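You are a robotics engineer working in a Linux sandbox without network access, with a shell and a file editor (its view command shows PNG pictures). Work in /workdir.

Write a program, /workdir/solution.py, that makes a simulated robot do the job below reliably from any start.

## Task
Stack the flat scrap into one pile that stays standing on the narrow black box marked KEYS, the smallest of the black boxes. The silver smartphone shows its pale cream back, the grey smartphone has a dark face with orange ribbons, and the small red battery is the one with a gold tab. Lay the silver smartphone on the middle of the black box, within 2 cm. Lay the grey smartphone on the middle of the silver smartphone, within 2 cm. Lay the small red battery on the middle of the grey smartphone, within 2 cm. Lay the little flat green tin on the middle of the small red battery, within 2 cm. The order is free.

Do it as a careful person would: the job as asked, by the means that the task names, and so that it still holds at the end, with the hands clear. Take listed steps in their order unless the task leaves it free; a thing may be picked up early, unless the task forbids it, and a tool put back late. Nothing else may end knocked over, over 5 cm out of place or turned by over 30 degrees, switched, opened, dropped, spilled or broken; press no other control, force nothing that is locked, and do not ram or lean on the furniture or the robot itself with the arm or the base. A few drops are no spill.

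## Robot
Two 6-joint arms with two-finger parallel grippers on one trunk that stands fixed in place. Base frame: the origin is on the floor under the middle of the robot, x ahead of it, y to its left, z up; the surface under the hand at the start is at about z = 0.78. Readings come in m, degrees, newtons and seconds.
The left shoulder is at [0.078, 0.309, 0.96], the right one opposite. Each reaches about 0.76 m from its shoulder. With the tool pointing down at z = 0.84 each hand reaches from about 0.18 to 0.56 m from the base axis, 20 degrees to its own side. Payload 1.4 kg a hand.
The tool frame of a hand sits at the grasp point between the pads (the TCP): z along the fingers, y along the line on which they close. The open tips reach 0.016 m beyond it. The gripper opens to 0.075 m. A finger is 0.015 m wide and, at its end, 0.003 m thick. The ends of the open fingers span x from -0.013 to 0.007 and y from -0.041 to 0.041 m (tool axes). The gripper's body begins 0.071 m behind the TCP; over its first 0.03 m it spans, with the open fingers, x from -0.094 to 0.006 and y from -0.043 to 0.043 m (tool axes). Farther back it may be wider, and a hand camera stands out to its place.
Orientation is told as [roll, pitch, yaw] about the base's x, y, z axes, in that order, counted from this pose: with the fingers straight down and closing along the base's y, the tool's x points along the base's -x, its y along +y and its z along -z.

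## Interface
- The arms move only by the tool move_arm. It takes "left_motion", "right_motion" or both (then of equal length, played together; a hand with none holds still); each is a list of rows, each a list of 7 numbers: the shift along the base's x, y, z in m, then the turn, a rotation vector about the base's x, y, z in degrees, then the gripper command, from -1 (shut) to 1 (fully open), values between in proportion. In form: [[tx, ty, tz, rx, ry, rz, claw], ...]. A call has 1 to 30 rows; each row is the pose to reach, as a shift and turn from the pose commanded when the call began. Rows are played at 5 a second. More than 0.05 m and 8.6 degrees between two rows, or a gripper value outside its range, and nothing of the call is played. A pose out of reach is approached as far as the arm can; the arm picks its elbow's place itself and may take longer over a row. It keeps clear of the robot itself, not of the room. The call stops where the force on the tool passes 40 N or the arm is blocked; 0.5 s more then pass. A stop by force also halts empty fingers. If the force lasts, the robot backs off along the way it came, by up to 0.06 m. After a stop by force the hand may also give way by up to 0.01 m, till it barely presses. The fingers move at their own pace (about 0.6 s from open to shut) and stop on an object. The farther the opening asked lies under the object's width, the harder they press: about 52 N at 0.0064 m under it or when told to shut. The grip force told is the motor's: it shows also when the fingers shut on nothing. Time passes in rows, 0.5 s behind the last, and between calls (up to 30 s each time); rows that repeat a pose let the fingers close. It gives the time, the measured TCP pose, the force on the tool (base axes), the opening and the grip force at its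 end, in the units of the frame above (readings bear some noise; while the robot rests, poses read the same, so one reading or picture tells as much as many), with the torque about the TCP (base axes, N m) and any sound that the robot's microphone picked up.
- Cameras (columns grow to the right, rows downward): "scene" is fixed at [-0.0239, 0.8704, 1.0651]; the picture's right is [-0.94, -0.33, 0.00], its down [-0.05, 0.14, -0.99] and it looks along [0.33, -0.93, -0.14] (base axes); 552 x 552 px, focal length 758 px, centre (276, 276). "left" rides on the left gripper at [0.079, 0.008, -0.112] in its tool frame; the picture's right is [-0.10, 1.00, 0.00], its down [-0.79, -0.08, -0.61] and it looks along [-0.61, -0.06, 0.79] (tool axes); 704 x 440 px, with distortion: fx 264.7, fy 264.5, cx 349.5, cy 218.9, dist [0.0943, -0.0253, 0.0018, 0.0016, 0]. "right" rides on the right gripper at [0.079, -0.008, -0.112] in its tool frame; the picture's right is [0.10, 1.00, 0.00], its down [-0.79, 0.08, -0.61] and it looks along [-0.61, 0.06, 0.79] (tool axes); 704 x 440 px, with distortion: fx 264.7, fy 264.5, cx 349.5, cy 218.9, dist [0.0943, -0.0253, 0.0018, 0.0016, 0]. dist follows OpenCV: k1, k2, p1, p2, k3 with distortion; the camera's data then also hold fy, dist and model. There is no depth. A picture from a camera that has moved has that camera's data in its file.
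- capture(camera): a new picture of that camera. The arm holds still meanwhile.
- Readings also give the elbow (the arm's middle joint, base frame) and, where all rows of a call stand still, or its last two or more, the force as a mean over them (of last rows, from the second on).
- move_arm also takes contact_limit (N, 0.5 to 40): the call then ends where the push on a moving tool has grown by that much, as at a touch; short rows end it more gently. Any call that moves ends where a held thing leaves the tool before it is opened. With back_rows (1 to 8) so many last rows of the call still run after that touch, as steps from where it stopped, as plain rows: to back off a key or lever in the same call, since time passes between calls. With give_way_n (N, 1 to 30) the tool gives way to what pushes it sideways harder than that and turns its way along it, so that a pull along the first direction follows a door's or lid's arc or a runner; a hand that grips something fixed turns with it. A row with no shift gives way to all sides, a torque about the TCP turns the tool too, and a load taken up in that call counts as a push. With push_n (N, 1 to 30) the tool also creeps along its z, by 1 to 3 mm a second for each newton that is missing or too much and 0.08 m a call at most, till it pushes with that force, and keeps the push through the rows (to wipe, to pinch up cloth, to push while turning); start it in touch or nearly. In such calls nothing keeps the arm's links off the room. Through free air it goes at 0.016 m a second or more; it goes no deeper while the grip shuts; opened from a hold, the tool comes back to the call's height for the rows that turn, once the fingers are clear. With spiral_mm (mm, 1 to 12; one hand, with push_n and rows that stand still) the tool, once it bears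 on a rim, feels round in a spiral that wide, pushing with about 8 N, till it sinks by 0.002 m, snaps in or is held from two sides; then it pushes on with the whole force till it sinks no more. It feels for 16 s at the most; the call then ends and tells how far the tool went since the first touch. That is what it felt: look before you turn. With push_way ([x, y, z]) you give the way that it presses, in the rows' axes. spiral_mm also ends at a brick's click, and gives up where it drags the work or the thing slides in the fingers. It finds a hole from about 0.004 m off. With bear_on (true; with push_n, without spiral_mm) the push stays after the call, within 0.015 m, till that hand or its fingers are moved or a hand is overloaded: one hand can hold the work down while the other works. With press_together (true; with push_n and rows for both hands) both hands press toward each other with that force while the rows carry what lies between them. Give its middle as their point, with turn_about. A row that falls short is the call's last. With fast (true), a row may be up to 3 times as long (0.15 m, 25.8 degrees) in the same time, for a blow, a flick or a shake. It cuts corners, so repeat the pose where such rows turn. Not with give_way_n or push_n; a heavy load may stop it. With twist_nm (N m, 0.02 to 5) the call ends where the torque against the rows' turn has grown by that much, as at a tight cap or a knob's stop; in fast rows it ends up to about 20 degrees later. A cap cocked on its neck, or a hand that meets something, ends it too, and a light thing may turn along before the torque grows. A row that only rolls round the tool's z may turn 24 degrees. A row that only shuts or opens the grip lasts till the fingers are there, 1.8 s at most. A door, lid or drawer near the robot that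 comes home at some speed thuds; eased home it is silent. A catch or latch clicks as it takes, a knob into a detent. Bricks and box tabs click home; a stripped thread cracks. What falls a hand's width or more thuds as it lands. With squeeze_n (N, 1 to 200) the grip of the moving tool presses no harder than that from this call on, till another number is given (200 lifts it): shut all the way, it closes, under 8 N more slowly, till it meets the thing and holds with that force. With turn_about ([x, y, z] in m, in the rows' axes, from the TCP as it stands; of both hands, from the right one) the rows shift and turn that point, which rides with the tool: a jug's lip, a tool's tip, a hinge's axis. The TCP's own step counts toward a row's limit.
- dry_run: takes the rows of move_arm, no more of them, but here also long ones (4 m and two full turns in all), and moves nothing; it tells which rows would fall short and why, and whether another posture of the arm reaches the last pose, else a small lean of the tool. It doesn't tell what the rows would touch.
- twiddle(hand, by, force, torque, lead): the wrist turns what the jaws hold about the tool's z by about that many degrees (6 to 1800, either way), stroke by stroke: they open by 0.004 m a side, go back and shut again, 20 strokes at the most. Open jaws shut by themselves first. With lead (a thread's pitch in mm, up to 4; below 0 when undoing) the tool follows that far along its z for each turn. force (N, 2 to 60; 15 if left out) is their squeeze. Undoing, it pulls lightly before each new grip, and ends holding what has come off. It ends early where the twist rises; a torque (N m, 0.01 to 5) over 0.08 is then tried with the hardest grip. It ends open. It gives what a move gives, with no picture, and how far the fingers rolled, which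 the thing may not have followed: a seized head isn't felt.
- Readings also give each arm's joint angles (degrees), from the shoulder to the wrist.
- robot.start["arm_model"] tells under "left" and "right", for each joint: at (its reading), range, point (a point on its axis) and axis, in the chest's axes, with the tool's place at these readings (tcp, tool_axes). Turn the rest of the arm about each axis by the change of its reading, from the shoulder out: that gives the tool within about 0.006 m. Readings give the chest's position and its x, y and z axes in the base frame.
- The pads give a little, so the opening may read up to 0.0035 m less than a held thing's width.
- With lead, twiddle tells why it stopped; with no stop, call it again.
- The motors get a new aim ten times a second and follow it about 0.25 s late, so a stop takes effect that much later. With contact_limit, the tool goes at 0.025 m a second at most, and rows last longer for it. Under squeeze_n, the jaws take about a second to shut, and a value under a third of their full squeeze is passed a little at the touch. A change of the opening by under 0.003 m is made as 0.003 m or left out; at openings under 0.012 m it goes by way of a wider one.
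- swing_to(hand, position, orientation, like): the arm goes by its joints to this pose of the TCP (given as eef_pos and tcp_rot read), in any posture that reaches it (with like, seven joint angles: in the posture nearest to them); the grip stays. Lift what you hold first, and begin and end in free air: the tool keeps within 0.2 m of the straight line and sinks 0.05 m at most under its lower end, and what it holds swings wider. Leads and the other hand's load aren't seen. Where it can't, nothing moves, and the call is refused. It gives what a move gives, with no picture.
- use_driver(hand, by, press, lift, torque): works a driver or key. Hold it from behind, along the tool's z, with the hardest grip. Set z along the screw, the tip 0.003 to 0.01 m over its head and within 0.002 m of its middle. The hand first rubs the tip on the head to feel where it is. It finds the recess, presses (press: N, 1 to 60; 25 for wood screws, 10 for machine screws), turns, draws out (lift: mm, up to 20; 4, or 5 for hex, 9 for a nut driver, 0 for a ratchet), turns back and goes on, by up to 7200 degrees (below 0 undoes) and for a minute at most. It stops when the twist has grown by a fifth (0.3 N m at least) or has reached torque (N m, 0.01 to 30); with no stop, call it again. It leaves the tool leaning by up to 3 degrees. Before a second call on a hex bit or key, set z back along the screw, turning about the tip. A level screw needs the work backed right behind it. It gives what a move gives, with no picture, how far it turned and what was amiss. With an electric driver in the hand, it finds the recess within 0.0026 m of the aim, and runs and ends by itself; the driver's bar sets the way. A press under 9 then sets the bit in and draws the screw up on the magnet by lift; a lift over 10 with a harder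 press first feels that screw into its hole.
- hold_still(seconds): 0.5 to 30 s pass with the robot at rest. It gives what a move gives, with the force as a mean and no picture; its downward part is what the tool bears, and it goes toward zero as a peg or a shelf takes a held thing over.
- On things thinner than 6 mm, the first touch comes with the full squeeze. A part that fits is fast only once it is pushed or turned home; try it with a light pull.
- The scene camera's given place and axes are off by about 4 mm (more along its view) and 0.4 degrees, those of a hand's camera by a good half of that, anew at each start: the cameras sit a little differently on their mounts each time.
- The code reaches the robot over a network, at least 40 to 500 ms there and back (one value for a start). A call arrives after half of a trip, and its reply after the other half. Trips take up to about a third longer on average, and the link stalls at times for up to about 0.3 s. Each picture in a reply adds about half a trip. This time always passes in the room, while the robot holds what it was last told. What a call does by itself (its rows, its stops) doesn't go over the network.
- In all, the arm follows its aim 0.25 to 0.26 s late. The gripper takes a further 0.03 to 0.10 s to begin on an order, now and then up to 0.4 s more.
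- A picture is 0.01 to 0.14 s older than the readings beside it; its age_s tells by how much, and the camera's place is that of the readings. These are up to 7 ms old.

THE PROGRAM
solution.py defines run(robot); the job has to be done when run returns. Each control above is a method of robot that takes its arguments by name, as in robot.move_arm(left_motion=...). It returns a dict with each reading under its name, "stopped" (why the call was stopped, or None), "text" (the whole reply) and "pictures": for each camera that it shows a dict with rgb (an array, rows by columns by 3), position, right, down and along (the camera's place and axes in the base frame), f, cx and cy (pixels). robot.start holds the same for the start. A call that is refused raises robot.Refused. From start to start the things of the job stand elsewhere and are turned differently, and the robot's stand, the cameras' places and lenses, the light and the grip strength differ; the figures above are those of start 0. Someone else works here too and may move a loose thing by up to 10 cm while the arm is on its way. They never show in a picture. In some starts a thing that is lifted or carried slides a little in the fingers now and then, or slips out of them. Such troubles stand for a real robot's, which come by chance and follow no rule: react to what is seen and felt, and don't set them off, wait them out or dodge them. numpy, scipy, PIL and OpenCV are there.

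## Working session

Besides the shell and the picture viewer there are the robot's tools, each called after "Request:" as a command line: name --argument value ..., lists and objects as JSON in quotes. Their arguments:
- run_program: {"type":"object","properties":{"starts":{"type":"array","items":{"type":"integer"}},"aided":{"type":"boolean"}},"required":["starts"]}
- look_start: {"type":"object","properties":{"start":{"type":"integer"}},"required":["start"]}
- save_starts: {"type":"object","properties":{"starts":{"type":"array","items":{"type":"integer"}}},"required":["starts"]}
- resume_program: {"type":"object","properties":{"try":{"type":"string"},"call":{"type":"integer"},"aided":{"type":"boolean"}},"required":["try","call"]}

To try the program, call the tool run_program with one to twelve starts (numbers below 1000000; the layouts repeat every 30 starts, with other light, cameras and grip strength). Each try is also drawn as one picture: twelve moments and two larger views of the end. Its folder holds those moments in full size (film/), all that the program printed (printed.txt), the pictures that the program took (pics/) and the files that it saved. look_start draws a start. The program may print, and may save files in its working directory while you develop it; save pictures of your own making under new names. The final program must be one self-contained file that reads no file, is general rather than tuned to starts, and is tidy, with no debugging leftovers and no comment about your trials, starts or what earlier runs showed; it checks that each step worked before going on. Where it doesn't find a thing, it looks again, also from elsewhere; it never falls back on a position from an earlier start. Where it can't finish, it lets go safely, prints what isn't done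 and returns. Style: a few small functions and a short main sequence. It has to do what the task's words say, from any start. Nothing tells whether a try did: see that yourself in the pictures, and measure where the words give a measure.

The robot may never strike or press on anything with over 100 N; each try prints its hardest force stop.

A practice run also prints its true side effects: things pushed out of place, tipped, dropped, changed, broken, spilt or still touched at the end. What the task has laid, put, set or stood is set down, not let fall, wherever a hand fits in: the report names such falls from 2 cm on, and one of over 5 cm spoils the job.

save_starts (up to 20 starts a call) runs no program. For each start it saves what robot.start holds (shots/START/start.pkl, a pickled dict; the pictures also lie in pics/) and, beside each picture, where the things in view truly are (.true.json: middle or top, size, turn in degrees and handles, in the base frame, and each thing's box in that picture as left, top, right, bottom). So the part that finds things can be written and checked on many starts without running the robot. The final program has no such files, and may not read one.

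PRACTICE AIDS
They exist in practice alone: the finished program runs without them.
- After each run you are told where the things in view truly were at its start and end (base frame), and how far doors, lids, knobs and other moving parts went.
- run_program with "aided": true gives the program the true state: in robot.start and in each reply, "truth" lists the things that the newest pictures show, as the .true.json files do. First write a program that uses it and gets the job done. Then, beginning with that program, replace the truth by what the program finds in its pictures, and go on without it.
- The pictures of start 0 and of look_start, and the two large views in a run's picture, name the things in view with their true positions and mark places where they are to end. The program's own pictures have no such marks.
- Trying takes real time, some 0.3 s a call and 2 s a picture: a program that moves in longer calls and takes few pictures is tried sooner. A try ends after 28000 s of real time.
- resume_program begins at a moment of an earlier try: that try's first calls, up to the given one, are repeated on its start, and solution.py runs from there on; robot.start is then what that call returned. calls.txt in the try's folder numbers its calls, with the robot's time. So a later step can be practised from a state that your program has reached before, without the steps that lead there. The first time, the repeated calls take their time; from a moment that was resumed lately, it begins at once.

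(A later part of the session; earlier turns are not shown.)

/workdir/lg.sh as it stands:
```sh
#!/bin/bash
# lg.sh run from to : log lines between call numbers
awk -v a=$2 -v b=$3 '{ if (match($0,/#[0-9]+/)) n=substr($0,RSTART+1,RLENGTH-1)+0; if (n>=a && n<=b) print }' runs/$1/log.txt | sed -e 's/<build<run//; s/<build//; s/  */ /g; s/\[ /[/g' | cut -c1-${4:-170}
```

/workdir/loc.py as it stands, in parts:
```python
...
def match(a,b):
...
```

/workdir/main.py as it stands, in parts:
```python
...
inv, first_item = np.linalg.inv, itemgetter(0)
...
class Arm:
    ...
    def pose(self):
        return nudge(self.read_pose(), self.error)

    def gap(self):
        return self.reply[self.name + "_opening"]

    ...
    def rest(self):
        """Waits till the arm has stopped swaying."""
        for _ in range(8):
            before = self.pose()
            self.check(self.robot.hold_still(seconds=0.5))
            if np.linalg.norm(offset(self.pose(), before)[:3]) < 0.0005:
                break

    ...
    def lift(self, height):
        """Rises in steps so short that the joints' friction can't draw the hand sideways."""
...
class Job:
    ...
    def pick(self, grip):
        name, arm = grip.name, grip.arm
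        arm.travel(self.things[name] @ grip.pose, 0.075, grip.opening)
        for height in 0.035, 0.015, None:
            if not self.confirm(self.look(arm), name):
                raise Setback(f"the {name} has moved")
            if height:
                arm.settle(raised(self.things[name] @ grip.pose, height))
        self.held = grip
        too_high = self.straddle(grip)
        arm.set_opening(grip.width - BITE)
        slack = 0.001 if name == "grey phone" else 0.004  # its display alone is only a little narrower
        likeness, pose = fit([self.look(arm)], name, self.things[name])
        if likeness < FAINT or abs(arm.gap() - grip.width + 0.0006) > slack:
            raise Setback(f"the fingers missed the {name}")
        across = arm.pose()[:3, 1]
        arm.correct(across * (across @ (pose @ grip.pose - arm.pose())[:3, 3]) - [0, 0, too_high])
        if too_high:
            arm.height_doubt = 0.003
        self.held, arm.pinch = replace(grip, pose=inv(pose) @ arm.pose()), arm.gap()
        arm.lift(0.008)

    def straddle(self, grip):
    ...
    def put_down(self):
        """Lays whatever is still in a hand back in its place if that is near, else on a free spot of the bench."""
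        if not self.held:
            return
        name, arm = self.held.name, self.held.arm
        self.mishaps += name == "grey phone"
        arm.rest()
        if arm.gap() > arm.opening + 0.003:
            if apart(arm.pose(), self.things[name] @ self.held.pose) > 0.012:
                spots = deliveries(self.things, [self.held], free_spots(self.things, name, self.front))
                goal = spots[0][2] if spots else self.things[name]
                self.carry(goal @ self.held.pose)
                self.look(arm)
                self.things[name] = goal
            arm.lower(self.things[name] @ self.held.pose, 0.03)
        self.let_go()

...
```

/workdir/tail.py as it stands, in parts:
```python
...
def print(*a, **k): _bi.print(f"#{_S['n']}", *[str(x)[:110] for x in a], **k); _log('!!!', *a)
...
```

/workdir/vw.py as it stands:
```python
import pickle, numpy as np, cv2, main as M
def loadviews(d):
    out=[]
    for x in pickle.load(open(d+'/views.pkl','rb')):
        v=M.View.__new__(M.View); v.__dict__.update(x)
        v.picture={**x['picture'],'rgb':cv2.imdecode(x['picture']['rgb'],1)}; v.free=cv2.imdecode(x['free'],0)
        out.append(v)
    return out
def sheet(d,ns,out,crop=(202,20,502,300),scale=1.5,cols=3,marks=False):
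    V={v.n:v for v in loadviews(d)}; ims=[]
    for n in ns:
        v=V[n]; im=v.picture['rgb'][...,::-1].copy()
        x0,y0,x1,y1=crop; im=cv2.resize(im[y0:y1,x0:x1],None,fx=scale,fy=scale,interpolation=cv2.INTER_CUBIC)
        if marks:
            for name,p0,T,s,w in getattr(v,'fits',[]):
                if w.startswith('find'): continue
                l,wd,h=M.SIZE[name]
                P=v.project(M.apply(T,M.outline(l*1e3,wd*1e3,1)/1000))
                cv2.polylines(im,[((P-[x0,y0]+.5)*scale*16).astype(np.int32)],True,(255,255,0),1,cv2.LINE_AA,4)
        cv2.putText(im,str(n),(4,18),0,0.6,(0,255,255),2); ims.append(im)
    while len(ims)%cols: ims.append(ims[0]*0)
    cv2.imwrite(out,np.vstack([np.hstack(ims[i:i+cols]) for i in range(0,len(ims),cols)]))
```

```bash
cd /workdir; ./lg.sh 028_start67 20 135 150 | grep -v 'settle\|LOOK\|straddle\|survey\|park\|guess tin\|guess batt\|^left\|^right' | head -70
```

```text
SURVEY 5770 front 0.34
 guess grey phone s=0.72 at[431.2 -175.5 789.5 -88.5 0. 0. ]
 guess silver phone s=0.84 at[416.8 -63.6 808. -100.3 0. 0. ]
FOUND box [416.4 -66.8 800. 77.4 0. 0. ]
FOUND silver phone [416.8 -63.6 808. -100.3 0. 0. ]
FOUND grey phone [431.2 -175.5 789.5 -88.5 0. 0. ]
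FOUND battery [452.7 50.3 785. -88.6 0. 0. ]
FOUND tin [568.9 -52.3 786. -9.1 0. 0. ]
PLAN grey phone right [180. 0. 0.] open 0.072 strain [-0.9 -0.8 -4.9 -1.6] [0.2 -0. -6. -3.3] to [416.8 -63.6 817.5 -100.3 0. 0. ] cpu 0.6
 #23 t431.7 r move<travel<pick n23 ask[157.1 243.5 -112.6] got[155.6 240.8 -110.8] rot[-0.5 -3.5 -0.5] z76.9 F[-4.5, -2.0, -0.6] o0.072 g0.1
 guess grey phone s=0.81 at[430.8 -174.5 789.5 -88.7 0. 0. ]
 guess grey phone s=0.79 at[430.7 -174.5 789.5 -88.5 0. 0. ]
 guess grey phone s=0.78 at[430.7 -174.6 789.5 -88.3 0. 0. ]
 #44 t460.7 r set_opening<pick<transfer n6 ask[0. 0. 0.] got[-0.5 -0.1 0. ] rot[0. 0.1 -0.1] z1.3 F[-0.1, 0.1, 3.3] o0.0491 g55.7
 FIT pick<transfer grey phone s=0.79 own[0.6 0.6 0. 0. 0. 1.8] at[431.4 -175.1 789.5 -86.5 0. 0. ]
CORRECT right [0.9 0. -1.3] -> [-0. -6.4 137.8]
 #46 t463.1 r lift<pick<transfer n2 ask[0. 0. 4.] got[-0.2 0. 0.3] rot[-0. 0.1 0. ] z0.4 F[-0.6, -0.3, 1.2] o0.0491 g55.7
 #47 t464.4 r lift<pick<transfer n2 ask[0.2 0. 4. ] got[-0.4 -0.6 -0.3] rot[-0.1 0.2 -0. ] z0.1 F[-1.5, -0.4, -0.2] o0.0491 g56.1
 #48 t465.7 r lift<pick<transfer n2 ask[0.6 0.6 4. ] got[-1.2 0.2 0.6] rot[-0.2 0.5 0.2] z0.7 F[-0.7, -0.6, -1.5] o0.0491 g55.6
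 #49 t466.9 r lift<pick<transfer n2 ask[1.8 0.4 4. ] got[-1.4 -0.6 0.3] rot[-0.1 0.8 0.1] z1.0 F[1.6, -0.5, -1.4] o0.0491 g56.0
 #50 t468.3 r lift<pick<transfer n2 ask[3.2 1. 4. ] got[0.7 0.3 1.3] rot[-0.1 0.7 0.1] z2.3 F[0.6, -0.2, -3.9] o0.0491 g56.3
 #51 t469.6 r lift<pick<transfer n2 ask[2.5 0.7 4. ] got[4.1 2.2 5.8] rot[0.3 -0.5 0.1] z8.1 F[1.9, 0.9, -1.4] o0.0482 g49.3
 guess grey phone s=0.66 at[434. -180.6 797.3 -86.3 0.5 0.3]
 FIT locate<watch_hold<aim grey phone s=0.79 own[-7.2 -0.5 -8.4 -0.3 -0. 1.2] at[433.1 -173.4 788.9 -85. 0.4 0. ]
 #53 t473.9 r move<travel<carry n6 ask[0. 0. 43.7] got[0.6 0.5 43.9] rot[0.1 -0.1 -0.2] z51.8 F[0.9, -0.2, -2.2] o0.0477 g56.4
!!! Setback: the right hand has lost its hold.
 #55 t476.5 r lower<put_down<run n2 ask[-3.6 5.5 -6. ] got[-1.1 5.8 2.9] rot[0.4 -1. 0.4] z54.8 F[-0.5, -1.6, 0.1] o0.0477 g56.1
 #56 t477.8 r lower<put_down<run n2 ask[0. 0. -6.] got[2.1 1.2 -3.6] rot[0.1 -0.3 -0.4] z51.2 F[-4.7, -1.9, 0.2] o0.0477 g56.9
 #57 t479.1 r lower<put_down<run n2 ask[-4.6 -1.5 -6. ] got[-3.5 -1.5 -4.8] rot[0.1 -0.3 0.1] z46.5 F[-0.9, -1.1, 0.6] o0.0477 g56.8
 #58 t480.4 r lower<put_down<run n2 ask[-1.1 0. -6. ] got[-1.4 -0.9 -5.8] rot[-0.1 0.2 0.1] z40.7 F[-1.0, -0.5, 0.7] o0.0477 g56.5
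 #59 t481.7 r lower<put_down<run n2 ask[0.3 0.9 -6. ] got[0.5 0.5 -5.2] rot[-0.1 0.3 0.1] z35.5 F[0.2, -0.6, 1.3] o0.0477 g57.2
 #60 t483.0 r lower<put_down<run n2 ask[-0.2 0.4 -6. ] got[0. 0.3 -6.8] rot[0.1 -0.1 0.1] z28.7 F[1.4, 0.3, 1.6] o0.0477 g56.9
 #61 t484.4 r lower<put_down<run n2 ask[-0.2 0.1 -6. ] got[-0.4 0.7 -4.7] rot[0.2 -0.3 0.2] z23.9 F[1.5, -0.3, 2.0] o0.0477 g56.9
 #62 t485.6 r lower<put_down<run n2 ask[0.2 -0.6 -6. ] got[-1.3 -1.2 -8.3] rot[-0.3 0.6 -0.2] z15.7 F[-0.9, -1.4, 1.0] o0.0477 g56.5
 #63 t487.0 r lower<put_down<run n2 ask[1.5 0.6 -6. ] got[3.4 1.9 -4.6] rot[0.2 -0.3 -0.2] z11.0 F[-0.5, 0.4, 0.1] o0.0477 g56.8
 #64 t488.3 r lower<put_down<run n2 ask[-1.9 -1.3 -4.4] got[-1.3 -1.6 -3.1] rot[0.1 -0.1 -0.2] z8.0 F[-3.9, -1.6, 2.7] o0.0477 g57.2
 #65 t489.6 r lower<put_down<run n2 ask[-0.6 0.3 -3.1] got[0. 1.2 -0.2] rot[0.1 -0.1 0.1] z7.8 F[-3.0, -1.4, 3.5] o0.0477 g57.4
 #66 t490.9 r lower<put_down<run n2 ask[0. 0. -3.1] got[0. 0.2 -0.1] rot[0. 0. 0.] z7.7 F[-3.0, -1.3, 5.4] o0.0477 g56.9
 #67 t492.2 r lower<put_down<run n2 ask[0. 0. -3.] got[0.1 -0.1 0. ] rot[0. 0. -0.1] z7.7 F[-0.2, -0.3, 6.7] o0.0477 g57.2
 #68 t493.4 r lower<put_down<run n2 ask[0. 0. -3.] got[0.3 -0.2 -0.2] rot[0. 0. 0.] z7.5 F[-0.3, -1.1, 6.7] o0.0477 g57.0
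 #69 t494.8 r lower<put_down<run n2 ask[0. 0. -2.9] got[0. 0.3 -0.1] rot[-0. -0.1 -0. ] z7.4 F[-0.6, 0.4, 9.0] o0.0477 g56.2
 #70 t496.1 r lower<put_down<run n2 ask[0. 0. 15.2] got[-0.1 -0.3 0.4] rot[0. 0.1 0. ] z7.8 F[-1.0, -0.7, 3.5] o0.0477 g56.8
 #71 t497.4 r lift<let_go<put_down n2 ask[0. 0. 1.2] got[-0.1 0.2 0.1] rot[0. 0. 0.] z7.9 F[-2.9, -1.2, 2.5] o0.0477 g56.9
 #72 t498.6 r lift<let_go<put_down n2 ask[0.1 -0.2 1.2] got[-0.4 -0.4 0.1] rot[-0.1 0.1 -0. ] z8.0 F[-2.3, -1.8, 1.6] o0.0477 g56.7
 #73 t499.9 r lift<let_go<put_down n2 ask[0.5 0.2 1.2] got[-0.9 0. 0.4] rot[-0.2 0.3 -0. ] z8.4 F[1.9, -0.4, 0.9] o0.0477 g56.8
 #74 t501.2 r lift<let_go<put_down n2 ask[1.4 0.2 1.2] got[0.3 -0.7 -0.1] rot[-0.1 0.3 -0. ] z8.3 F[1.0, -0.4, 1.1] o0.0477 g56.2
 #75 t502.5 r lift<let_go<put_down n2 ask[1.1 0.9 1.2] got[-0.2 0.3 0.1] rot[-0.2 0.3 -0. ] z8.4 F[-2.0, -1.9, 0.0] o0.0477 g56.6
 #76 t503.8 r lift<let_go<put_down n2 ask[1.3 0.6 1.2] got[0.4 -0.2 -0.1] rot[-0.1 0.3 -0.1] z8.3 F[-2.8, 0.2, -0.3] o0.0477 g57.0
 #77 t505.1 r lift<let_go<put_down n2 ask[0.9 0.8 1.2] got[1. 1.1 0.1] rot[-0. -0. 0.1] z8.4 F[0.4, -0.1, -1.6] o0.0477 g56.7
 #78 t506.4 r lift<let_go<put_down n2 ask[-0.1 -0.3 1.2] got[-0.1 0.1 0. ] rot[-0. -0. 0.1] z8.4 F[-1.0, -0.9, -0.2] o0.0477 g56.6
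 #79 t507.7 r lift<let_go<put_down n2 ask[0. -0.4 1.2] got[-0.4 -0.5 0.3] rot[-0.1 0.1 0.1] z8.7 F[1.6, 0.8, -1.8] o0.0477 g57.0
 #80 t510.1 r set_opening<let_go<put_down n6 ask[0. 0. 0.] got[0.1 0.2 0. ] rot[0. -0.1 -0. ] z8.7 F[1.1, -0.3, -1.9] o0.0617 g0.0
 #81 t511.3 r lift<let_go<put_down n2 ask[0. 0. 4.] got[-2. -1.3 0.9] rot[-0.2 0.5 -0.1] z9.6 F[-0.1, 0.7, -2.8] o0.0617 g0.0
 #82 t512.6 r lift<let_go<put_down n2 ask[2. 1.3 4. ] got[2.9 1.5 4.9] rot[0.1 0. -0.1] z14.5 F[1.1, 0.6, -1.9] o0.0617 g0.2
 #83 t514.0 r lift<let_go<put_down n2 ask[-0.9 -0.2 4. ] got[0.4 0.5 4.4] rot[0.1 -0.3 0.1] z18.9 F[-0.4, 0.4, -1.6] o0.0617 g0.0
 #84 t515.9 r move<travel<let_go n5 ask[0. 0. 30.] got[-1.5 -1. 29. ] rot[-0. 0.2 0. ] z47.9 F[1.1, -0.2, -2.2] o0.0617 g0.1
 REST 2 [-0.5 0.1 0. -0.1 0.1 -0.2]
SURVEY 24118 front 0.338
 guess grey phone s=0.63 at[431. -167.6 789.5 -87.7 0. 0. ]
 guess grey phone s=0.62 at[431. -167.6 789.5 -87.7 0. 0. ]
 guess grey phone s=0.63 at[431. -167.7 789.5 -87.7 0. 0. ]
 guess silver phone s=0.83 at[416.8 -63.5 808. -100.3 0. 0. ]
FOUND box [416.4 -66.8 800. 77.4 0. 0. ]
FOUND silver phone [416.8 -63.5 808. -100.3 0. 0. ]
FOUND grey phone [431. -167.6 789.5 -87.7 0. 0. ]
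FOUND battery [452.8 50.5 785. -88.7 0. 0. ]
FOUND tin [568.8 -52.3 786. -9. 0. 0. ]
PLAN grey phone right [0. 0. 0.] open 0.072 strain [-1.3 -0.9 -4.5 0.3] [0.2 -0. -6. -3.3] to [416.8 -63.5 817.5 79.7 0. 0. ] cpu 0.7
 #110 t601.6 r move<travel<pick n21 ask[160.1 240.9 -110.5] got[158.9 237.5 -108.5] rot[4.2 -0.5 0.4] z77.6 F[-3.6, -0.5, 0.9] o0.0718 g0.0
 guess grey phone s=0.72 at[430.1 -167.8 789.5 -88.1 0. 0. ]
```

```bash
cd /workdir && cat > gaps.py <<'E'
import glob,re,collections
H=collections.defaultdict(list)
for f in sorted(glob.glob('runs/01[4-9]*/log.txt')+glob.glob('runs/02*/log.txt')):
    name=None;p=None;dev=0;seq=[]
    for l in open(f):
        if l.startswith('PLAN'): name=l.split()[1]
        m=re.match(r'\s+#(\d+) t\S+ \w (\S+) .* o([\d.e-]+) g',l)
        if not m: continue
        n,w,o=int(m[1]),m[2],float(m[3])
        if w.startswith('set_opening<pick'): p=o;seq=[];n0=n
        elif p is not None:
            if w.startswith('set_opening') or 'survey' in w or 'put_down' in w:
                if seq and w.startswith('set_opening<let_go<place'): H[name].append((round(max(abs(x-p) for x in seq)*1e3,1),f[5:-8],n0))
                p=None
            else: seq.append(o)
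for k,v in H.items():
    print(k,len(v),sorted(collections.Counter(x[0] for x in v).items()),sorted(v)[-4:])
E
python gaps.py
```

```text
silver 44 [(0.0, 41), (0.3, 1), (0.4, 2)] [(0.0, '026_start183', 104), (0.3, '014_start47', 48), (0.4, '014_start40', 46), (0.4, '018_start77', 46)]
grey 45 [(0.0, 39), (0.2, 2), (0.3, 2), (0.4, 1), (0.7, 1)] [(0.3, '019_start93', 44), (0.3, '027_start93', 167), (0.4, '022_start122', 165), (0.7, '021_start67', 168)]
battery 40 [(0.0, 38), (0.1, 1), (0.4, 1)] [(0.0, '027_start93', 229), (0.0, '028_start67', 195), (0.1, '020_start116', 178), (0.4, '021_start67', 246)]
tin 116 [(0.0, 107), (0.2, 2), (0.3, 6), (0.6, 1)] [(0.3, '016_start11', 4034), (0.3, '016_start11', 4725), (0.3, '016_start11', 5358), (0.6, '016_start11', 3977)]
display 2 [(0.0, 2)] [(0.0, '025_start132', 231), (0.0, '027_start93', 101)]
```

```bash
cd /workdir && python - <<'E'
s=open('main.py').read()
a='''        self.held, arm.pinch = replace(grip, pose=inv(pose) @ arm.pose()), arm.gap()
        arm.lift(0.008)
'''
assert s.count(a)==1
s=s.replace(a,a+"        arm.rest()\n")
open('main.py','w').write(s)
E
cp main.py main_v10.py; cat main.py tail.py > solution.py
cat > meas.py <<'E'
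"""meas.py: paste 'truly, at the end' lines on stdin -> offsets in mm"""
import re,sys,numpy as np
for l in sys.stdin:
    T=[(n.strip(),np.array(eval(p))) for n,p in re.findall(r'([\w ]+) middle (\[[^\]]*\])',l.split('):',1)[-1])]
    g=lambda n:[p for k,p in T if k==n]
    P=[g('spares box')[0],*sorted(g('old smartphone'),key=lambda p:p[2]),g('small scrap battery')[0],g('solder wick tin')[0]]
    print([round(float(np.linalg.norm((a-b)[:2]))*1e3) for a,b in zip(P[1:],P)],[p[2] for p in P])
E
```

```text
(no output)
```

Request:
run_program --starts '[151,152,155,162,166,175]'

```text
start 151: the program ran to its end; ended at 492 s after 353 calls; force stops 0; side effects: none; picture: runs/029_start151/film.png
truly, at the start (base frame, m): old smartphone middle [0.48, 0.202, 0.784], turned -90.0 degrees; spares box middle [0.462, -0.022, 0.79], turned -178.0 degrees; old smartphone middle [0.42, -0.17, 0.783], turned -90.0 degrees; small scrap battery middle [0.587, 0.125, 0.782], turned -90.0 degrees; solder wick tin middle [0.544, -0.195, 0.783], turned -166.0 degrees; phone display middle [0.42, -0.168, 0.795], turned -93.0 degrees; iron cord middle [0.652, -0.302, 0.786]; SIM adapter middle [0.732, -0.277, 0.781], turned 4.0 degrees; station heat knob middle [0.749, -0.286, 0.807], turned to -120.0 degrees (shut -120.0, open 120.0)
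truly, at the end (base frame, m): old smartphone middle [0.462, -0.021, 0.804], turned 2.0 degrees; spares box middle [0.463, -0.022, 0.79], turned -178.0 degrees; old smartphone middle [0.459, -0.022, 0.811], turned -179.0 degrees; small scrap battery middle [0.45, -0.023, 0.82], turned -118.0 degrees; solder wick tin middle [0.451, -0.023, 0.826], turned -133.0 degrees; iron cord middle [0.652, -0.302, 0.786]; soldering iron middle [0.665, -0.574, 0.811], turned 0.0 degrees
truly, parts that move: station heat knob turns from -120 (shut) to 120 (open) degrees: -120 at the start, -120 to -120 on the way, -120 at the end; station power switch turns from -10 (shut) to 10 (open) degrees: -10 at the start, -10 to -10 on the way, -10 at the end
#31 Setback: the silver phone has moved.
#353 The pile stands.

start 152: the program ran to its end; ended at 492 s after 361 calls; force stops 0; side effects: none; picture: runs/029_start152/film.png
truly, at the start (base frame, m): old smartphone middle [0.469, 0.078, 0.784], turned -90.0 degrees; spares box middle [0.422, -0.051, 0.79], turned -42.0 degrees; old smartphone middle [0.42, -0.17, 0.783], turned -90.0 degrees; small scrap battery middle [0.565, 0.13, 0.782], turned -90.0 degrees; solder wick tin middle [0.509, -0.191, 0.783], turned -22.0 degrees; phone display middle [0.42, -0.168, 0.795], turned -93.0 degrees; iron cord middle [0.652, -0.302, 0.786]; SIM adapter middle [0.732, -0.277, 0.781], turned 4.0 degrees
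truly, at the end (base frame, m): old smartphone middle [0.422, -0.048, 0.804], turned -42.0 degrees; spares box middle [0.422, -0.051, 0.79], turned -42.0 degrees; old smartphone middle [0.421, -0.05, 0.811], turned 136.0 degrees; small scrap battery middle [0.417, -0.045, 0.82], turned -161.0 degrees; solder wick tin middle [0.416, -0.046, 0.826], turned 19.0 degrees; phone display middle [0.423, -0.05, 0.823], turned 135.0 degrees; iron cord middle [0.652, -0.302, 0.786]; soldering iron middle [0.665, -0.574, 0.811], turned 0.0 degrees
truly, parts that move: station heat knob turns from -120 (shut) to 120 (open) degrees: -120 at the start, -120 to -120 on the way, -120 at the end; station power switch turns from -10 (shut) to 10 (open) degrees: -10 at the start, -10 to -10 on the way, -10 at the end
#29 Setback: the silver phone has moved.
#361 The pile stands.

start 155: the program ran to its end; ended at 522 s after 322 calls; force stops 0; side effects: none; picture: runs/029_start155/film.png
truly, at the start (base frame, m): old smartphone middle [0.429, 0.175, 0.784], turned -90.0 degrees; spares box middle [0.495, -0.107, 0.79], turned -35.0 degrees; old smartphone middle [0.37, -0.22, 0.783], turned -90.0 degrees; small scrap battery middle [0.472, 0.021, 0.782], turned -90.0 degrees; solder wick tin middle [0.437, -0.169, 0.783], turned 145.0 degrees; phone display middle [0.37, -0.218, 0.795], turned -93.0 degrees; iron cord middle [0.602, -0.352, 0.786]; masking tape roll middle [0.668, 0.299, 0.928], turned 0.0 degrees; plastic card middle [0.715, -0.294, 0.78], turned -178.0 degrees; sticker film middle [0.728, -0.247, 0.781], turned -166.0 degrees; card reader middle [0.651, 0.268, 0.784], turned -178.0 degrees; SIM adapter middle [0.746, -0.204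, 0.78], turned -147.0 degrees
truly, at the end (base frame, m): old smartphone middle [0.499, -0.107, 0.804], turned -35.0 degrees; spares box middle [0.496, -0.107, 0.79], turned -35.0 degrees; old smartphone middle [0.496, -0.108, 0.811], turned -51.0 degrees; small scrap battery middle [0.498, -0.117, 0.82], turned 12.0 degrees; solder wick tin middle [0.499, -0.117, 0.826], turned -168.0 degrees; iron cord middle [0.602, -0.352, 0.786]; masking tape roll middle [0.668, 0.299, 0.928], turned 0.0 degrees; phone display middle [0.493, -0.108, 0.823], turned -52.0 degrees; card reader middle [0.651, 0.268, 0.784], turned -178.0 degrees
truly, parts that move: station heat knob turns from -120 (shut) to 120 (open) degrees: -120 at the start, -120 to -120 on the way, -120 at the end; station power switch turns from -10 (shut) to 10 (open) degrees: -10 at the start, -10 to -10 on the way, -10 at the end
#322 The pile stands.

start 162: the program ran to its end; ended at 404 s after 324 calls; force stops 0; side effects: none; picture: runs/029_start162/film.png
truly, at the start (base frame, m): old smartphone middle [0.413, 0.11, 0.784], turned -90.0 degrees; spares box middle [0.449, -0.151, 0.79], turned -162.0 degrees; old smartphone middle [0.37, -0.22, 0.783], turned -90.0 degrees; small scrap battery middle [0.53, -0.02, 0.782], turned -90.0 degrees; solder wick tin middle [0.536, -0.205, 0.783], turned 155.0 degrees; phone display middle [0.37, -0.218, 0.795], turned -93.0 degrees; iron cord middle [0.602, -0.352, 0.786]; SIM adapter middle [0.682, -0.327, 0.781], turned 4.0 degrees; station heat knob middle [0.699, -0.336, 0.807], turned to -120.0 degrees (shut -120.0, open 120.0); masking tape roll middle [0.668, 0.299, 0.928], turned 0.0 degrees; plastic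 card middle [0.715, -0.294, 0.78], turned -178.0 degrees; station power switch middle [0.735, -0.32, 0.813], turned to -10.0 degrees (shut -10.0, open 10.0); sticker film middle [0.728, -0.247, 0.781], turned -166.0 degrees; soldering station middle [0.738, -0.356, 0.805], turned -148.0 degrees; SIM adapter middle [0.746, -0.204, 0.78], turned -147.0 degrees; card reader middle [0.651, 0.268, 0.784], turned -178.0 degrees
truly, at the end (base frame, m): old smartphone middle [0.45, -0.152, 0.804], turned -164.0 degrees; spares box middle [0.449, -0.151, 0.79], turned -162.0 degrees; old smartphone middle [0.45, -0.151, 0.811], turned 15.0 degrees; small scrap battery middle [0.459, -0.152, 0.82], turned -104.0 degrees; solder wick tin middle [0.458, -0.153, 0.826], turned 77.0 degrees; phone display middle [0.447, -0.152, 0.823], turned 14.0 degrees; iron cord middle [0.602, -0.352, 0.786]; masking tape roll middle [0.668, 0.299, 0.928], turned 0.0 degrees; card reader middle [0.651, 0.268, 0.784], turned -178.0 degrees; earphone bud middle [0.646, 0.172, 1.078], turned -91.0 degrees
truly, parts that move: station heat knob turns from -120 (shut) to 120 (open) degrees: -120 at the start, -120 to -120 on the way, -120 at the end; station power switch turns from -10 (shut) to 10 (open) degrees: -10 at the start, -10 to -10 on the way, -10 at the end
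#324 The pile stands.

start 166: the program ran to its end; ended at 737 s after 481 calls; force stops 0; side effects: none; picture: runs/029_start166/film.png
truly, at the start (base frame, m): old smartphone middle [0.425, 0.202, 0.784], turned -90.0 degrees; spares box middle [0.38, 0.014, 0.79], turned 39.0 degrees; old smartphone middle [0.37, -0.12, 0.783], turned -90.0 degrees; small scrap battery middle [0.46, 0.049, 0.782], turned -90.0 degrees; solder wick tin middle [0.539, 0.02, 0.783], turned -17.0 degrees; phone display middle [0.37, -0.118, 0.795], turned -93.0 degrees; USB cable plug middle [0.668, 0.278, 0.898], turned -92.0 degrees; iron cord middle [0.602, -0.252, 0.786]; USB cable plug middle [0.689, 0.28, 0.863], turned -100.0 degrees; USB cable middle [0.67, 0.282, 1.118]; flux syringe middle [0.678, 0.292, 0.789], turned -155.0 degrees; USB cable middle [0.689, 0.288, 1.101]; masking tape roll middle [0.668, 0.399, 0.928], turned 0.0 degrees; USB cable plug middle [0.71, 0.268, 0.859], turned -90.0 degrees; card reader middle [0.651, 0.368, 0.784], turned -178.0 degrees; USB cable middle [0.712, 0.284, 1.096]
truly, at the end (base frame, m): old smartphone middle [0.383, 0.016, 0.804], turned 40.0 degrees; spares box middle [0.381, 0.014, 0.79], turned 39.0 degrees; old smartphone middle [0.381, 0.012, 0.811], turned -143.0 degrees; small scrap battery middle [0.37, 0.004, 0.82], turned -80.0 degrees; solder wick tin middle [0.37, 0.002, 0.826], turned -125.0 degrees; soldering iron middle [0.615, -0.524, 0.811], turned 0.0 degrees; iron rest middle [0.615, -0.515, 0.8], turned -90.0 degrees; iron cord middle [0.602, -0.252, 0.786]
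truly, parts that move: station heat knob turns from -120 (shut) to 120 (open) degrees: -120 at the start, -120 to -120 on the way, -120 at the end; station power switch turns from -10 (shut) to 10 (open) degrees: -10 at the start, -10 to -10 on the way, -10 at the end
#248 Setback: the tin has moved.
#327 Setback: the tin doesn't come to rest at the right height.
#481 The pile stands.

start 175: the program ran to its end; ended at 457 s after 329 calls; force stops 0; side effects: none; picture: runs/029_start175/film.png
truly, at the start (base frame, m): old smartphone middle [0.392, 0.151, 0.784], turned -90.0 degrees; spares box middle [0.412, -0.026, 0.79], turned 122.0 degrees; old smartphone middle [0.37, -0.12, 0.783], turned -90.0 degrees; small scrap battery middle [0.517, 0.193, 0.782], turned -90.0 degrees; solder wick tin middle [0.515, 0.016, 0.783], turned -21.0 degrees; phone display middle [0.37, -0.118, 0.795], turned -93.0 degrees; USB cable plug middle [0.668, 0.278, 0.898], turned -92.0 degrees; USB cable middle [0.67, 0.282, 1.118]; flux syringe middle [0.678, 0.292, 0.789], turned -155.0 degrees; USB cable middle [0.689, 0.288, 1.101]; masking tape roll middle [0.668, 0.399, 0.928], turned 0.0 degrees; card reader middle [0.651, 0.368, 0.784], turned -178.0 degrees; USB cable middle [0.712, 0.284, 1.096]; USB cable middle [0.734, 0.325, 1.095]; smartphone middle [0.72, 0.367, 0.796], turned 2.0 degrees
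truly, at the end (base frame, m): old smartphone middle [0.412, -0.026, 0.804], turned -59.0 degrees; spares box middle [0.412, -0.026, 0.79], turned 122.0 degrees; old smartphone middle [0.411, -0.028, 0.811], turned -61.0 degrees; small scrap battery middle [0.413, -0.035, 0.82], turned -164.0 degrees; solder wick tin middle [0.417, -0.035, 0.826], turned 18.0 degrees; soldering iron middle [0.615, -0.524, 0.811], turned 0.0 degrees; iron rest middle [0.615, -0.515, 0.8], turned -90.0 degrees; iron cord middle [0.602, -0.252, 0.786]; card reader middle [0.651, 0.368, 0.784], turned -178.0 degrees
truly, parts that move: station heat knob turns from -120 (shut) to 120 (open) degrees: -120 at the start, -120 to -120 on the way, -120 at the end; station power switch turns from -10 (shut) to 10 (open) degrees: -10 at the start, -10 to -10 on the way, -10 at the end
#329 The pile stands.
```

```bash
cd /workdir; ./lg.sh 029_start166 272 350 160 | grep -v 'straddle\|survey\|park\|^left\|^right\|lift<' | cut -c1-160 | head -80
```

```text
 #273 t431.0 r move<travel<pick n16 ask[133.8 247.4 -53.7] got[132. 245.4 -54.2] rot[-1.4 -0.8 -0.6] z128.0 F[-3.2, -2.8, -0.6] o0.051 g0.0
 #274 t434.8 r move<travel<pick n16 ask[134.8 249.7 -53.5] got[141.3 246.7 -47.8] rot[-0.9 -2.4 -1.2] z80.8 F[-5.2, -4.1, -0.2] o0.051 g0.1
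LOOK #276 specks 1114 change[1.7 -4.9 2. 0.6 1.5 0.9] err[4.3 2.5 3.6 2.3 -0.5 -2.4] tipz 82.3
 guess tin s=0.88 at[545.2 90.6 786. 144.3 0. 0. ]
 #277 t439.0 r move<settle<pick n8 ask[-6.9 9.2 -47.3] got[-5.9 14.1 -42.2] rot[0.2 -0.9 0.6] z40.1 F[-0.5, -0.5, 1.4] o0.051 g0.1
 #278 t440.0 r move<settle<pick n2 ask[-1. -4.9 -5.1] got[-1.9 -2.8 -8.2] rot[0. 0.1 0.3] z31.9 F[8.0, 5.5, 1.3] o0.051 g0.2
 #279 t441.1 r move<settle<pick n2 ask[0.9 -2.1 3.1] got[-1.1 -1.6 -2. ] rot[-0.2 0.7 0.1] z29.8 F[-5.8, -4.4, 0.5] o0.051 g0.0
 #280 t442.1 r move<settle<pick n2 ask[2. -0.5 5.1] got[1.3 0. 2.2] rot[-0.1 0.5 -0.2] z32.1 F[3.4, 3.1, 0.3] o0.051 g0.1
LOOK #281 specks 781 change[-1.7 2.4 -1.1 -0.1 0.1 0.5] err[2.6 4.9 2.5 2.3 -0.4 -1.9] tipz 31.0
 guess tin s=0.87 at[545.3 90.6 786. 144.4 0. 0. ]
 #282 t444.4 r move<settle<pick n4 ask[2.6 -2.9 -16. ] got[1.1 -2.5 -12.3] rot[0.2 -0.1 0.1] z18.7 F[3.2, 2.9, 1.0] o0.051 g0.1
 #283 t445.5 r move<settle<pick n2 ask[1.5 -0.4 -3.7] got[1.2 -0.9 -0.2] rot[0.2 -0.1 -0. ] z18.5 F[-2.4, -1.3, 1.4] o0.051 g0.0
 #284 t446.6 r move<settle<pick n2 ask[0.3 0.5 -3.5] got[0.4 0.3 -3.7] rot[-0. 0.1 0.1] z14.8 F[-4.2, -3.3, 1.3] o0.051 g0.0
LOOK #285 specks 631 change[0.4 -0.5 0.4 0. -0. -0.1] err[3. 4.4 2.9 2.3 -0.4 -2. ] tipz 15.2
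 guess tin s=0.86 at[545.4 90.7 786. 144.3 0. 0. ]
 #294 t457.8 r set_opening<pick<transfer n6 ask[0. 0. 0.] got[1.6 1.2 0. ] rot[0.4 -0.6 0. ] z0.2 F[3.9, 2.7, 1.8] o0.0278 g52.6
LOOK #295 specks 491 change[1. -0.7 -0.3 0. 0. -0.1] err[4. 3.8 2.6 2.3 -0.4 -2.1] tipz -0.1
 FIT pick<transfer tin s=0.78 own[-1.8 -1.9 0. 0. 0. -2.1] at[548. 91.2 786. 142.2 0. 0. ]
CORRECT right [-0.2 0.1 -0.2] -> [1.9 -8.7 139.5]
LOOK #304 specks 563 change[-0.3 -0.5 -0.7 0. 0.1 0.1] err[3.6 3.4 1.8 2.3 -0.3 -2. ] tipz 8.6
 guess tin s=0.78 at[548.4 91.2 794.9 142.7 0. -0.3]
 #305 t470.1 r move<travel<carry n8 ask[0. 0. 66.2] got[-0.7 -1.3 62.8] rot[-0.3 0.5 0.1] z71.4 F[0.9, 0.9, -1.6] o0.0278 g53.0
 #306 t473.0 r move<travel<carry n11 ask[-121.6 -59.5 3.4] got[-116.1 -55.7 12.8] rot[0.4 0.4 0.5] z84.2 F[2.4, 1.7, -1.1] o0.0278 g52.6
LOOK #308 specks 1471 change[-0.8 2.6 2.1 1.2 -1. -0.1] err[2.8 6. 3.9 3.5 -1.3 -2.1] tipz 86.3
 guess tin s=0.75 at[434.8 30.3 872.6 100. -1.5 -0.8]
 guess battery s=0.77 at[385.8 8.8 822.5 -81. 0. 0. ]
 #309 t476.3 r move<travel<carry n4 ask[-48.9 -21. -11. ] got[-49.4 -23.5 -10.8] rot[-0.5 0.6 -0.1] z75.4 F[3.1, 3.1, -0.7] o0.0278 g52.3
 #311 t478.9 r move<settle<place n3 ask[0.6 2.5 -13.2] got[0.6 3.4 -5.9] rot[0.6 -0.7 -0.2] z69.6 F[1.3, 1.6, 0.2] o0.0278 g52.2
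 #312 t479.9 r move<settle<place n2 ask[-0. -0.9 -7.3] got[-0.5 -0.4 -5.7] rot[0.3 -0.4 -0.2] z63.9 F[-1.1, -2.5, 0.0] o0.0278 g52.5
 #313 t481.0 r move<settle<place n2 ask[0.5 -0.5 -1.6] got[-0.2 -1.5 -2.7] rot[-0.3 -0. 0.1] z61.1 F[-1.9, -2.7, 0.5] o0.0278 g52.2
 #314 t482.0 r move<settle<place n2 ask[0.7 1. 1.1] got[-0.1 0.2 -0.1] rot[-0.1 0.1 0.2] z61.0 F[-0.5, -1.4, 0.2] o0.0278 g52.4
LOOK #315 specks 1273 change[-1.6 0.6 -0.7 0.1 -0.1 0.1] err[1.2 6.6 3.2 3.6 -1.4 -2.1] tipz 60.3
 guess tin s=0.72 at[383.6 8.7 846.6 100. -0. -0. ]
 #316 t483.9 r move<settle<place n2 ask[2.2 0.3 -5.1] got[-0.9 -0.1 -6.1] rot[-0.2 0.6 0.5] z54.2 F[-4.7, -6.7, 0.1] o0.0278 g52.5
 #317 t484.9 r move<settle<place n2 ask[3.1 0.4 1. ] got[2.9 1. 1.6] rot[0. 0.2 0.1] z55.8 F[-3.0, -2.9, 0.1] o0.0278 g52.8
LOOK #318 specks 1180 change[-0.6 0.4 -0.2 0. -0. 0.2] err[0.7 7. 3.1 3.6 -1.4 -1.9] tipz 55.7
 guess tin s=0.74 at[385. 9.6 841.9 97.7 -0.1 0.2]
 #319 t486.9 r lower<place<transfer n2 ask[0.7 -1. -5.4] got[5.9 3.5 1.2] rot[0.8 -1.1 -0.9] z57.0 F[-0.2, 1.5, 2.8] o0.0278 g52.4
 #320 t487.9 r lower<place<transfer n2 ask[0. 0. -5.9] got[0.1 0.3 -5.6] rot[0.1 -0.2 0.1] z51.4 F[-0.2, 1.3, 3.2] o0.0278 g52.5
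 #321 t489.0 r lower<place<transfer n2 ask[-5.3 -4.8 -3.6] got[1. -0.3 -0.4] rot[0.8 -1.5 -0. ] z51.0 F[1.6, 2.4, 2.7] o0.0278 g52.6
 #322 t490.1 r lower<place<transfer n2 ask[0. 0. -3.5] got[1.8 1.7 -0.7] rot[0.6 -0.7 -0.2] z50.4 F[1.5, 3.0, 3.8] o0.0278 g52.1
 #323 t491.2 r lower<place<transfer n2 ask[0. 0. -3.2] got[0.4 0.4 -0.2] rot[0.1 -0.2 0.1] z50.2 F[0.0, 1.7, 4.5] o0.0278 g52.6
 #324 t492.2 r lower<place<transfer n2 ask[0. 0. -3.1] got[0.6 1. -0.2] rot[0.4 -0.3 -0.1] z50.0 F[-0.7, 0.8, 5.4] o0.0278 g52.3
 #325 t493.2 r lower<place<transfer n2 ask[0. 0. -3.] got[1.2 1.2 -0.5] rot[0.3 -0.3 -0. ] z49.6 F[-0.3, 0.6, 5.3] o0.0278 g52.8
 #326 t494.3 r lower<place<transfer n2 ask[0. 0. -2.8] got[1.7 1.8 -0.5] rot[0.5 -0.5 0. ] z49.1 F[-0.9, 0.6, 6.1] o0.0278 g52.0
 #327 t495.3 r lower<place<transfer n2 ask[0. 0. 19.2] got[-4.3 -5.7 1.9] rot[-1.6 1.4 0. ] z50.9 F[-0.1, 0.2, -0.5] o0.0278 g52.2
!!! Setback: the tin doesn't come to rest at the right height.
 #329 t498.0 r move<travel<carry n4 ask[0. 0. 24.2] got[-11.6 -12.1 8.3] rot[-2.8 3.1 0.3] z58.9 F[-0.4, -0.9, -2.7] o0.0278 g52.3
 #330 t499.4 r move<travel<carry n4 ask[11.6 12.1 15.9] got[10.8 12.3 16. ] rot[0. 0.6 0.3] z75.1 F[2.5, 4.6, -2.3] o0.0278 g52.1
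 #331 t501.3 r move<travel<carry n6 ask[-60.9 -72.2 0.1] got[-54.9 -67.9 6.2] rot[0.9 -0.4 0. ] z81.2 F[2.4, 2.6, -0.9] o0.0278 g52.5
LOOK #333 specks 1740 change[0.8 -1.5 1.2 0.1 -0.2 -0.3] err[1.5 5.5 4.3 3.8 -1.6 -2.2] tipz 82.4
 #334 t504.6 r lower<put_down<run n2 ask[-6.6 -2.9 -6. ] got[-8. -2.6 -5.2] rot[0.2 0. 0. ] z77.1 F[1.8, 1.7, -1.0] o0.0278 g52.3
 #335 t505.6 r lower<put_down<run n2 ask[1.4 -0.3 -6. ] got[0.5 0. -1.5] rot[0.5 -0.2 -0.1] z75.7 F[0.5, 0.3, 1.7] o0.0278 g51.9
 #336 t506.6 r lower<put_down<run n2 ask[0. 0. -6.] got[-0.1 0.8 -4.7] rot[0.1 -0.1 0.2] z71.0 F[1.0, 0.9, 1.1] o0.0278 g52.7
 #337 t507.7 r lower<put_down<run n2 ask[1. -1.1 -6. ] got[0. -1.9 -7.4] rot[-0.2 0.1 -0.3] z63.5 F[0.0, -0.6, 0.6] o0.0278 g52.1
 #338 t508.8 r lower<put_down<run n2 ask[1. 0.8 -6. ] got[2.5 2.3 -5.3] rot[0.2 -0.1 -0.1] z58.3 F[0.7, 1.8, 0.5] o0.0278 g52.2
 #339 t509.8 r lower<put_down<run n2 ask[-1.5 -1.5 -6. ] got[-1.2 -2. -5.7] rot[0.2 -0.1 -0.1] z52.6 F[-0.7, 0.6, 1.6] o0.0278 g52.3
 #340 t510.9 r lower<put_down<run n2 ask[-0.3 0.5 -6. ] got[-0.9 0.5 -6.8] rot[-0.5 0.2 0.3] z45.7 F[-1.0, -0.3, 1.6] o0.0278 g52.5
 #341 t511.9 r lower<put_down<run n2 ask[0.6 -0. -6. ] got[1.1 0. -7.1] rot[-0.1 -0.1 0.1] z38.7 F[0.8, 1.6, 1.7] o0.0278 g52.3
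 #342 t513.0 r lower<put_down<run n2 ask[-0.5 -0. -6. ] got[0.2 0.1 -4.4] rot[0.1 -0.3 0.1] z34.3 F[-0.2, 1.0, 2.3] o0.0278 g52.0
 #343 t514.0 r lower<put_down<run n2 ask[-0.7 -0.1 -6. ] got[-1.5 -1. -5.5] rot[-0.1 0. -0.2] z28.7 F[-0.4, 0.3, 1.4] o0.0278 g52.0
 #344 t515.1 r lower<put_down<run n2 ask[0.8 0.9 -6. ] got[0.4 2.2 -1.8] rot[0.4 0.3 0.4] z26.9 F[-1.5, -0.7, 5.4] o0.0278 g52.3
 #345 t516.1 r lower<put_down<run n2 ask[0.4 -1.3 -6. ] got[-0.9 1.3 -0.7] rot[0.6 0.5 0.7] z26.2 F[-0.1, -0.9, 11.4] o0.0278 g52.4
 #346 t517.2 r lower<put_down<run n2 ask[0. 0. 6.] got[0.3 -0.2 0.1] rot[0. 0. 0.] z26.3 F[-0.9, -0.3, 6.3] o0.0278 g52.6
```

```bash
cd /workdir && export OMP_NUM_THREADS=1; ./lg.sh 029_start166 344 460 160 | grep -v 'straddle\|survey\|park\|^left\|^right\|lift<\|settle' | cut -c1-160 | head -70;  ./lg.sh 029_start166 243 272 160 | grep  'PLAN\|FOUND'; python -c "
import vw
vw.sheet('runs/029_start166',[308,315,318,333],'s166.png',crop=(152,20,552,340),scale=1.6,cols=2)"
```

```text
 #344 t515.1 r lower<put_down<run n2 ask[0.8 0.9 -6. ] got[0.4 2.2 -1.8] rot[0.4 0.3 0.4] z26.9 F[-1.5, -0.7, 5.4] o0.0278 g52.3
 #345 t516.1 r lower<put_down<run n2 ask[0.4 -1.3 -6. ] got[-0.9 1.3 -0.7] rot[0.6 0.5 0.7] z26.2 F[-0.1, -0.9, 11.4] o0.0278 g52.4
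 #346 t517.2 r lower<put_down<run n2 ask[0. 0. 6.] got[0.3 -0.2 0.1] rot[0. 0. 0.] z26.3 F[-0.9, -0.3, 6.3] o0.0278 g52.6
 #357 t529.8 r set_opening<let_go<put_down n6 ask[0. 0. 0.] got[-0.2 0.1 0.1] rot[0. 0. 0.] z27.9 F[0.8, 0.2, -1.7] o0.0418 g0.0
 #360 t533.5 r move<travel<let_go n5 ask[0. 0. 30.] got[0. -1.4 25.9] rot[-0.4 0.3 0. ] z62.6 F[0.2, -0.4, -2.7] o0.0418 g0.0
SURVEY 15176 front 0.298
 guess tin s=0.85 at[330.6 -58.5 786. 94.8 0. 0. ]
 guess battery s=0.58 at[380. 1.3 822.5 -79.7 0. 0. ]
 guess battery s=0.58 at[380. 1.3 822.5 -79.7 0. 0. ]
 guess battery s=0.48 at[380.2 1. 822.5 100.2 0. 0. ]
 guess battery s=0.58 at[380. 1.3 822.5 -79.7 0. 0. ]
 guess battery s=0.48 at[380.2 1. 822.5 100.2 0. 0. ]
FOUND box [388. 14.5 800. 39.5 0. 0. ]
FOUND silver phone [389.9 14.8 808. 39.6 0. 0. ]
FOUND grey phone [389.3 10.7 817.5 -140.7 0. 0. ]
FOUND battery [380. 1.3 822.5 -79.7 0. 0. ]
FOUND tin [330.6 -58.5 786. 94.8 0. 0. ]
PLAN tin left [180. -10. 0.] open 0.043 strain [-0.2 -0.8 -5.6 -4.2] [-0.2 -0.3 -5.6 -1.9] to [380. 1.3 828.5 -154.7 0. 0. ] cpu 0.3
 #385 t605.6 l move<travel<pick n27 ask[54.6 -476.4 -107.2] got[56.8 -471.2 -102.6] rot[0.4 -4.7 1.3] z79.6 F[-3.4, 4.4, -0.9] o0.0429 g0.1
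LOOK #387 specks 782 change[2. -1.6 -2.9 -0.2 0.9 -0.2] err[4.3 -8.6 -2. -2.4 -1.7 -0.6] tipz 76.8
 guess tin s=0.87 at[330.5 -58.5 786. 94.5 0. 0. ]
LOOK #391 specks 499 change[-1.2 -0.7 -0.8 -0. -0. -0.2] err[3.1 -9.3 -2.8 -2.4 -1.7 -0.8] tipz 32.9
 guess tin s=0.86 at[330.4 -58.7 786. 94.7 0. 0. ]
LOOK #396 specks 307 change[0.4 1. -0.6 0.1 0. 0.1] err[3.5 -8.3 -3.4 -2.4 -1.7 -0.7] tipz 10.8
 guess tin s=0.83 at[330.4 -58.7 786. 94.7 0. 0. ]
 #406 t629.2 l set_opening<pick<transfer n6 ask[0. 0. 0.] got[-0.8 0.3 -0.2] rot[0.1 0.2 -0. ] z-0.4 F[0.8, -0.1, 2.7] o0.02 g51.7
LOOK #407 specks 217 change[0.1 0.1 0.1 -0.1 -0.1 -0. ] err[3.6 -8.2 -3.3 -2.4 -1.8 -0.7] tipz -0.3
 FIT pick<transfer tin s=0.81 own[0. -0.3 0. 0. 0. 1.6] at[330.7 -58.6 786. 96.3 0. 0. ]
CORRECT left [0.2 0. 0.2] -> [2.9 -6.5 138.4]
LOOK #415 specks 259 change[-0.2 0.1 -0.3 0.1 0.1 -0.1] err[3.5 -8.1 -3.4 -2.3 -1.7 -0.7] tipz 9.8
 guess tin s=0.81 at[330.3 -58.6 795.9 96.1 0.1 0.1]
 #416 t640.3 l move<travel<carry n8 ask[0. 0. 65.1] got[0.3 -0.3 65.5] rot[0.2 0.2 -0.1] z75.3 F[0.4, 0.8, -2.7] o0.02 g52.5
 #417 t643.2 l move<travel<carry n11 ask[19.8 29.9 -0.4] got[20. 26.2 1.9] rot[0.1 -1.7 0.2] z77.3 F[1.7, -2.2, 0.1] o0.02 g52.0
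LOOK #419 specks 696 change[0.2 -1.9 2.2 -0.1 -0. 0.1] err[3.7 -10. -1.2 -2.4 -1.7 -0.7] tipz 79.5
 guess tin s=0.76 at[350.7 -34.3 865.5 55.1 -1. -1.4]
 guess battery s=0.77 at[379.7 1.2 822.5 -80.8 0. 0. ]
 #420 t646.5 l move<travel<carry n4 ask[29.4 35.5 -3.9] got[30.9 36.8 -4.5] rot[-0. -0.4 -0.1] z74.9 F[3.4, -3.8, 0.0] o0.02 g52.5
LOOK #425 specks 659 change[1.9 2.1 0.5 -0. -0.4 0.2] err[5.6 -7.9 -0.7 -2.4 -2.1 -0.5] tipz 61.9
 guess tin s=0.52 at[381.3 4. 848. 52.9 -0.1 0. ]
 FIT locate<watch_hold<place tin s=0.57 own[2.3 0.2 2.4 18.5 4.5 -8.1] at[382.6 6. 850.4 45.6 5.6 18.2]
LOOK #430 specks 670 change[0.7 1.1 -0.3 0. 0.1 0.2] err[6.3 -6.8 -1. -2.4 -2. -0.4] tipz 53.5
 guess tin s=0.54 at[380.2 1.4 839.6 54. 0.2 0.3]
 FIT locate<watch_hold<place tin s=0.56 own[0.8 0.3 1. 6.9 1.6 -2.4] at[380.4 2.2 840.6 51.8 2. 7.1]
 #431 t658.1 l lower<place<transfer n2 ask[-0.5 -0.2 -4.4] got[0.4 -1.1 -1.6] rot[-0.1 -0.4 0.2] z51.9 F[3.5, -3.4, 2.3] o0.02 g52.6
 #432 t659.1 l lower<place<transfer n2 ask[-0.9 0.9 -3.8] got[1.1 0.3 -0.3] rot[-0.3 -0.4 0.1] z51.6 F[-0.4, 1.1, 3.4] o0.02 g52.9
 #433 t660.2 l lower<place<transfer n2 ask[0. 0. -3.7] got[0.8 -0.9 -0.3] rot[-0.2 -0.2 -0. ] z51.3 F[4.0, -2.0, 4.2] o0.02 g52.1
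 #434 t661.2 l lower<place<transfer n2 ask[0. 0. -3.6] got[3.7 -3.5 -0.7] rot[-0.9 -0.9 0. ] z50.6 F[2.3, -3.1, 4.3] o0.02 g52.4
 #435 t662.3 l lower<place<transfer n2 ask[0. 0. -3.3] got[-3.2 3. -8. ] rot[0.8 0.9 -0.1] z42.6 F[0.3, -1.8, 2.9] o0.02 g52.4
 #436 t663.3 l lower<place<transfer n2 ask[0. 0. -2.] got[-0.1 -0.1 -0.1] rot[0. 0. 0.] z42.5 F[0.5, -0.4, 4.6] o0.02 g52.0
 #437 t664.3 l lower<place<transfer n2 ask[0. 0. -2.] got[0.4 0.3 -0.1] rot[-0.1 -0.1 0.1] z42.4 F[1.4, -2.2, 5.2] o0.02 g52.6
 #438 t665.4 l lower<place<transfer n2 ask[0. 0. 4.] got[-0.4 -0.3 0.3] rot[0. -0. -0.1] z42.7 F[1.0, -2.2, 3.4] o0.02 g52.2
 #447 t675.7 l set_opening<let_go<place n6 ask[0. 0. 0.] got[-0.5 0.3 0.1] rot[0.1 0.1 -0. ] z43.6 F[-2.1, 2.2, -1.5] o0.0339 g0.0
 #453 t682.7 l move<travel<let_go n5 ask[0. 0. 30.] got[-1. 1.3 28.7] rot[0.3 0.2 -0. ] z85.7 F[0.3, 0.3, -2.3] o0.0339 g0.0
LOOK #455 specks 863 change[-0.6 -1.2 0.5 0. 0.1 -0.2] err[5.7 -8. -0.5 -2.4 -1.9 -0.5] tipz 86.3
 guess tin s=0.60 at[377.9 1.7 828.5 55.3 0. 0. ]
 FIT locate<confirm<place tin s=0.59 own[4.2 -0. 6.4 -9.1 -3.6 1.5] at[380.4 5.1 834.9 57. -3.5 -9.1]
 guess tin s=0.60 at[378. 1.7 828.5 -124.5 0. 0. ]
 guess tin s=0.60 at[377.9 1.7 828.5 55.4 0. 0. ]
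 guess tin s=0.56 at[378.1 1.7 828.5 51.1 0. 0. ]
 guess tin s=0.56 at[378.1 1.7 828.5 -128.8 0. 0. ]
 FIT locate<confirm<place tin s=0.59 own[3.6 0. 5.4 -9.2 -3. 1.4] at[380. 4.6 833.9 57. -2.9 -9.2]
FOUND box [388. 14.5 800. 39.5 0. 0. ]
FOUND silver phone [389.9 14.8 808. 39.6 0. 0. ]
FOUND grey phone [389.3 10.7 817.5 -140.7 0. 0. ]
FOUND battery [385.1 8.4 822.5 -80.4 0. 0. ]
FOUND tin [545.5 90.6 786. 144.3 0. 0. ]
PLAN tin right [-90. -38. 0.] open 0.051 strain [0.7 -1.7 -6.6 -5.1] [-2. -2.7 -3.7 -4.3] to [385.1 8.4 828.5 99.6 0. 0. ] cpu 0.0
```

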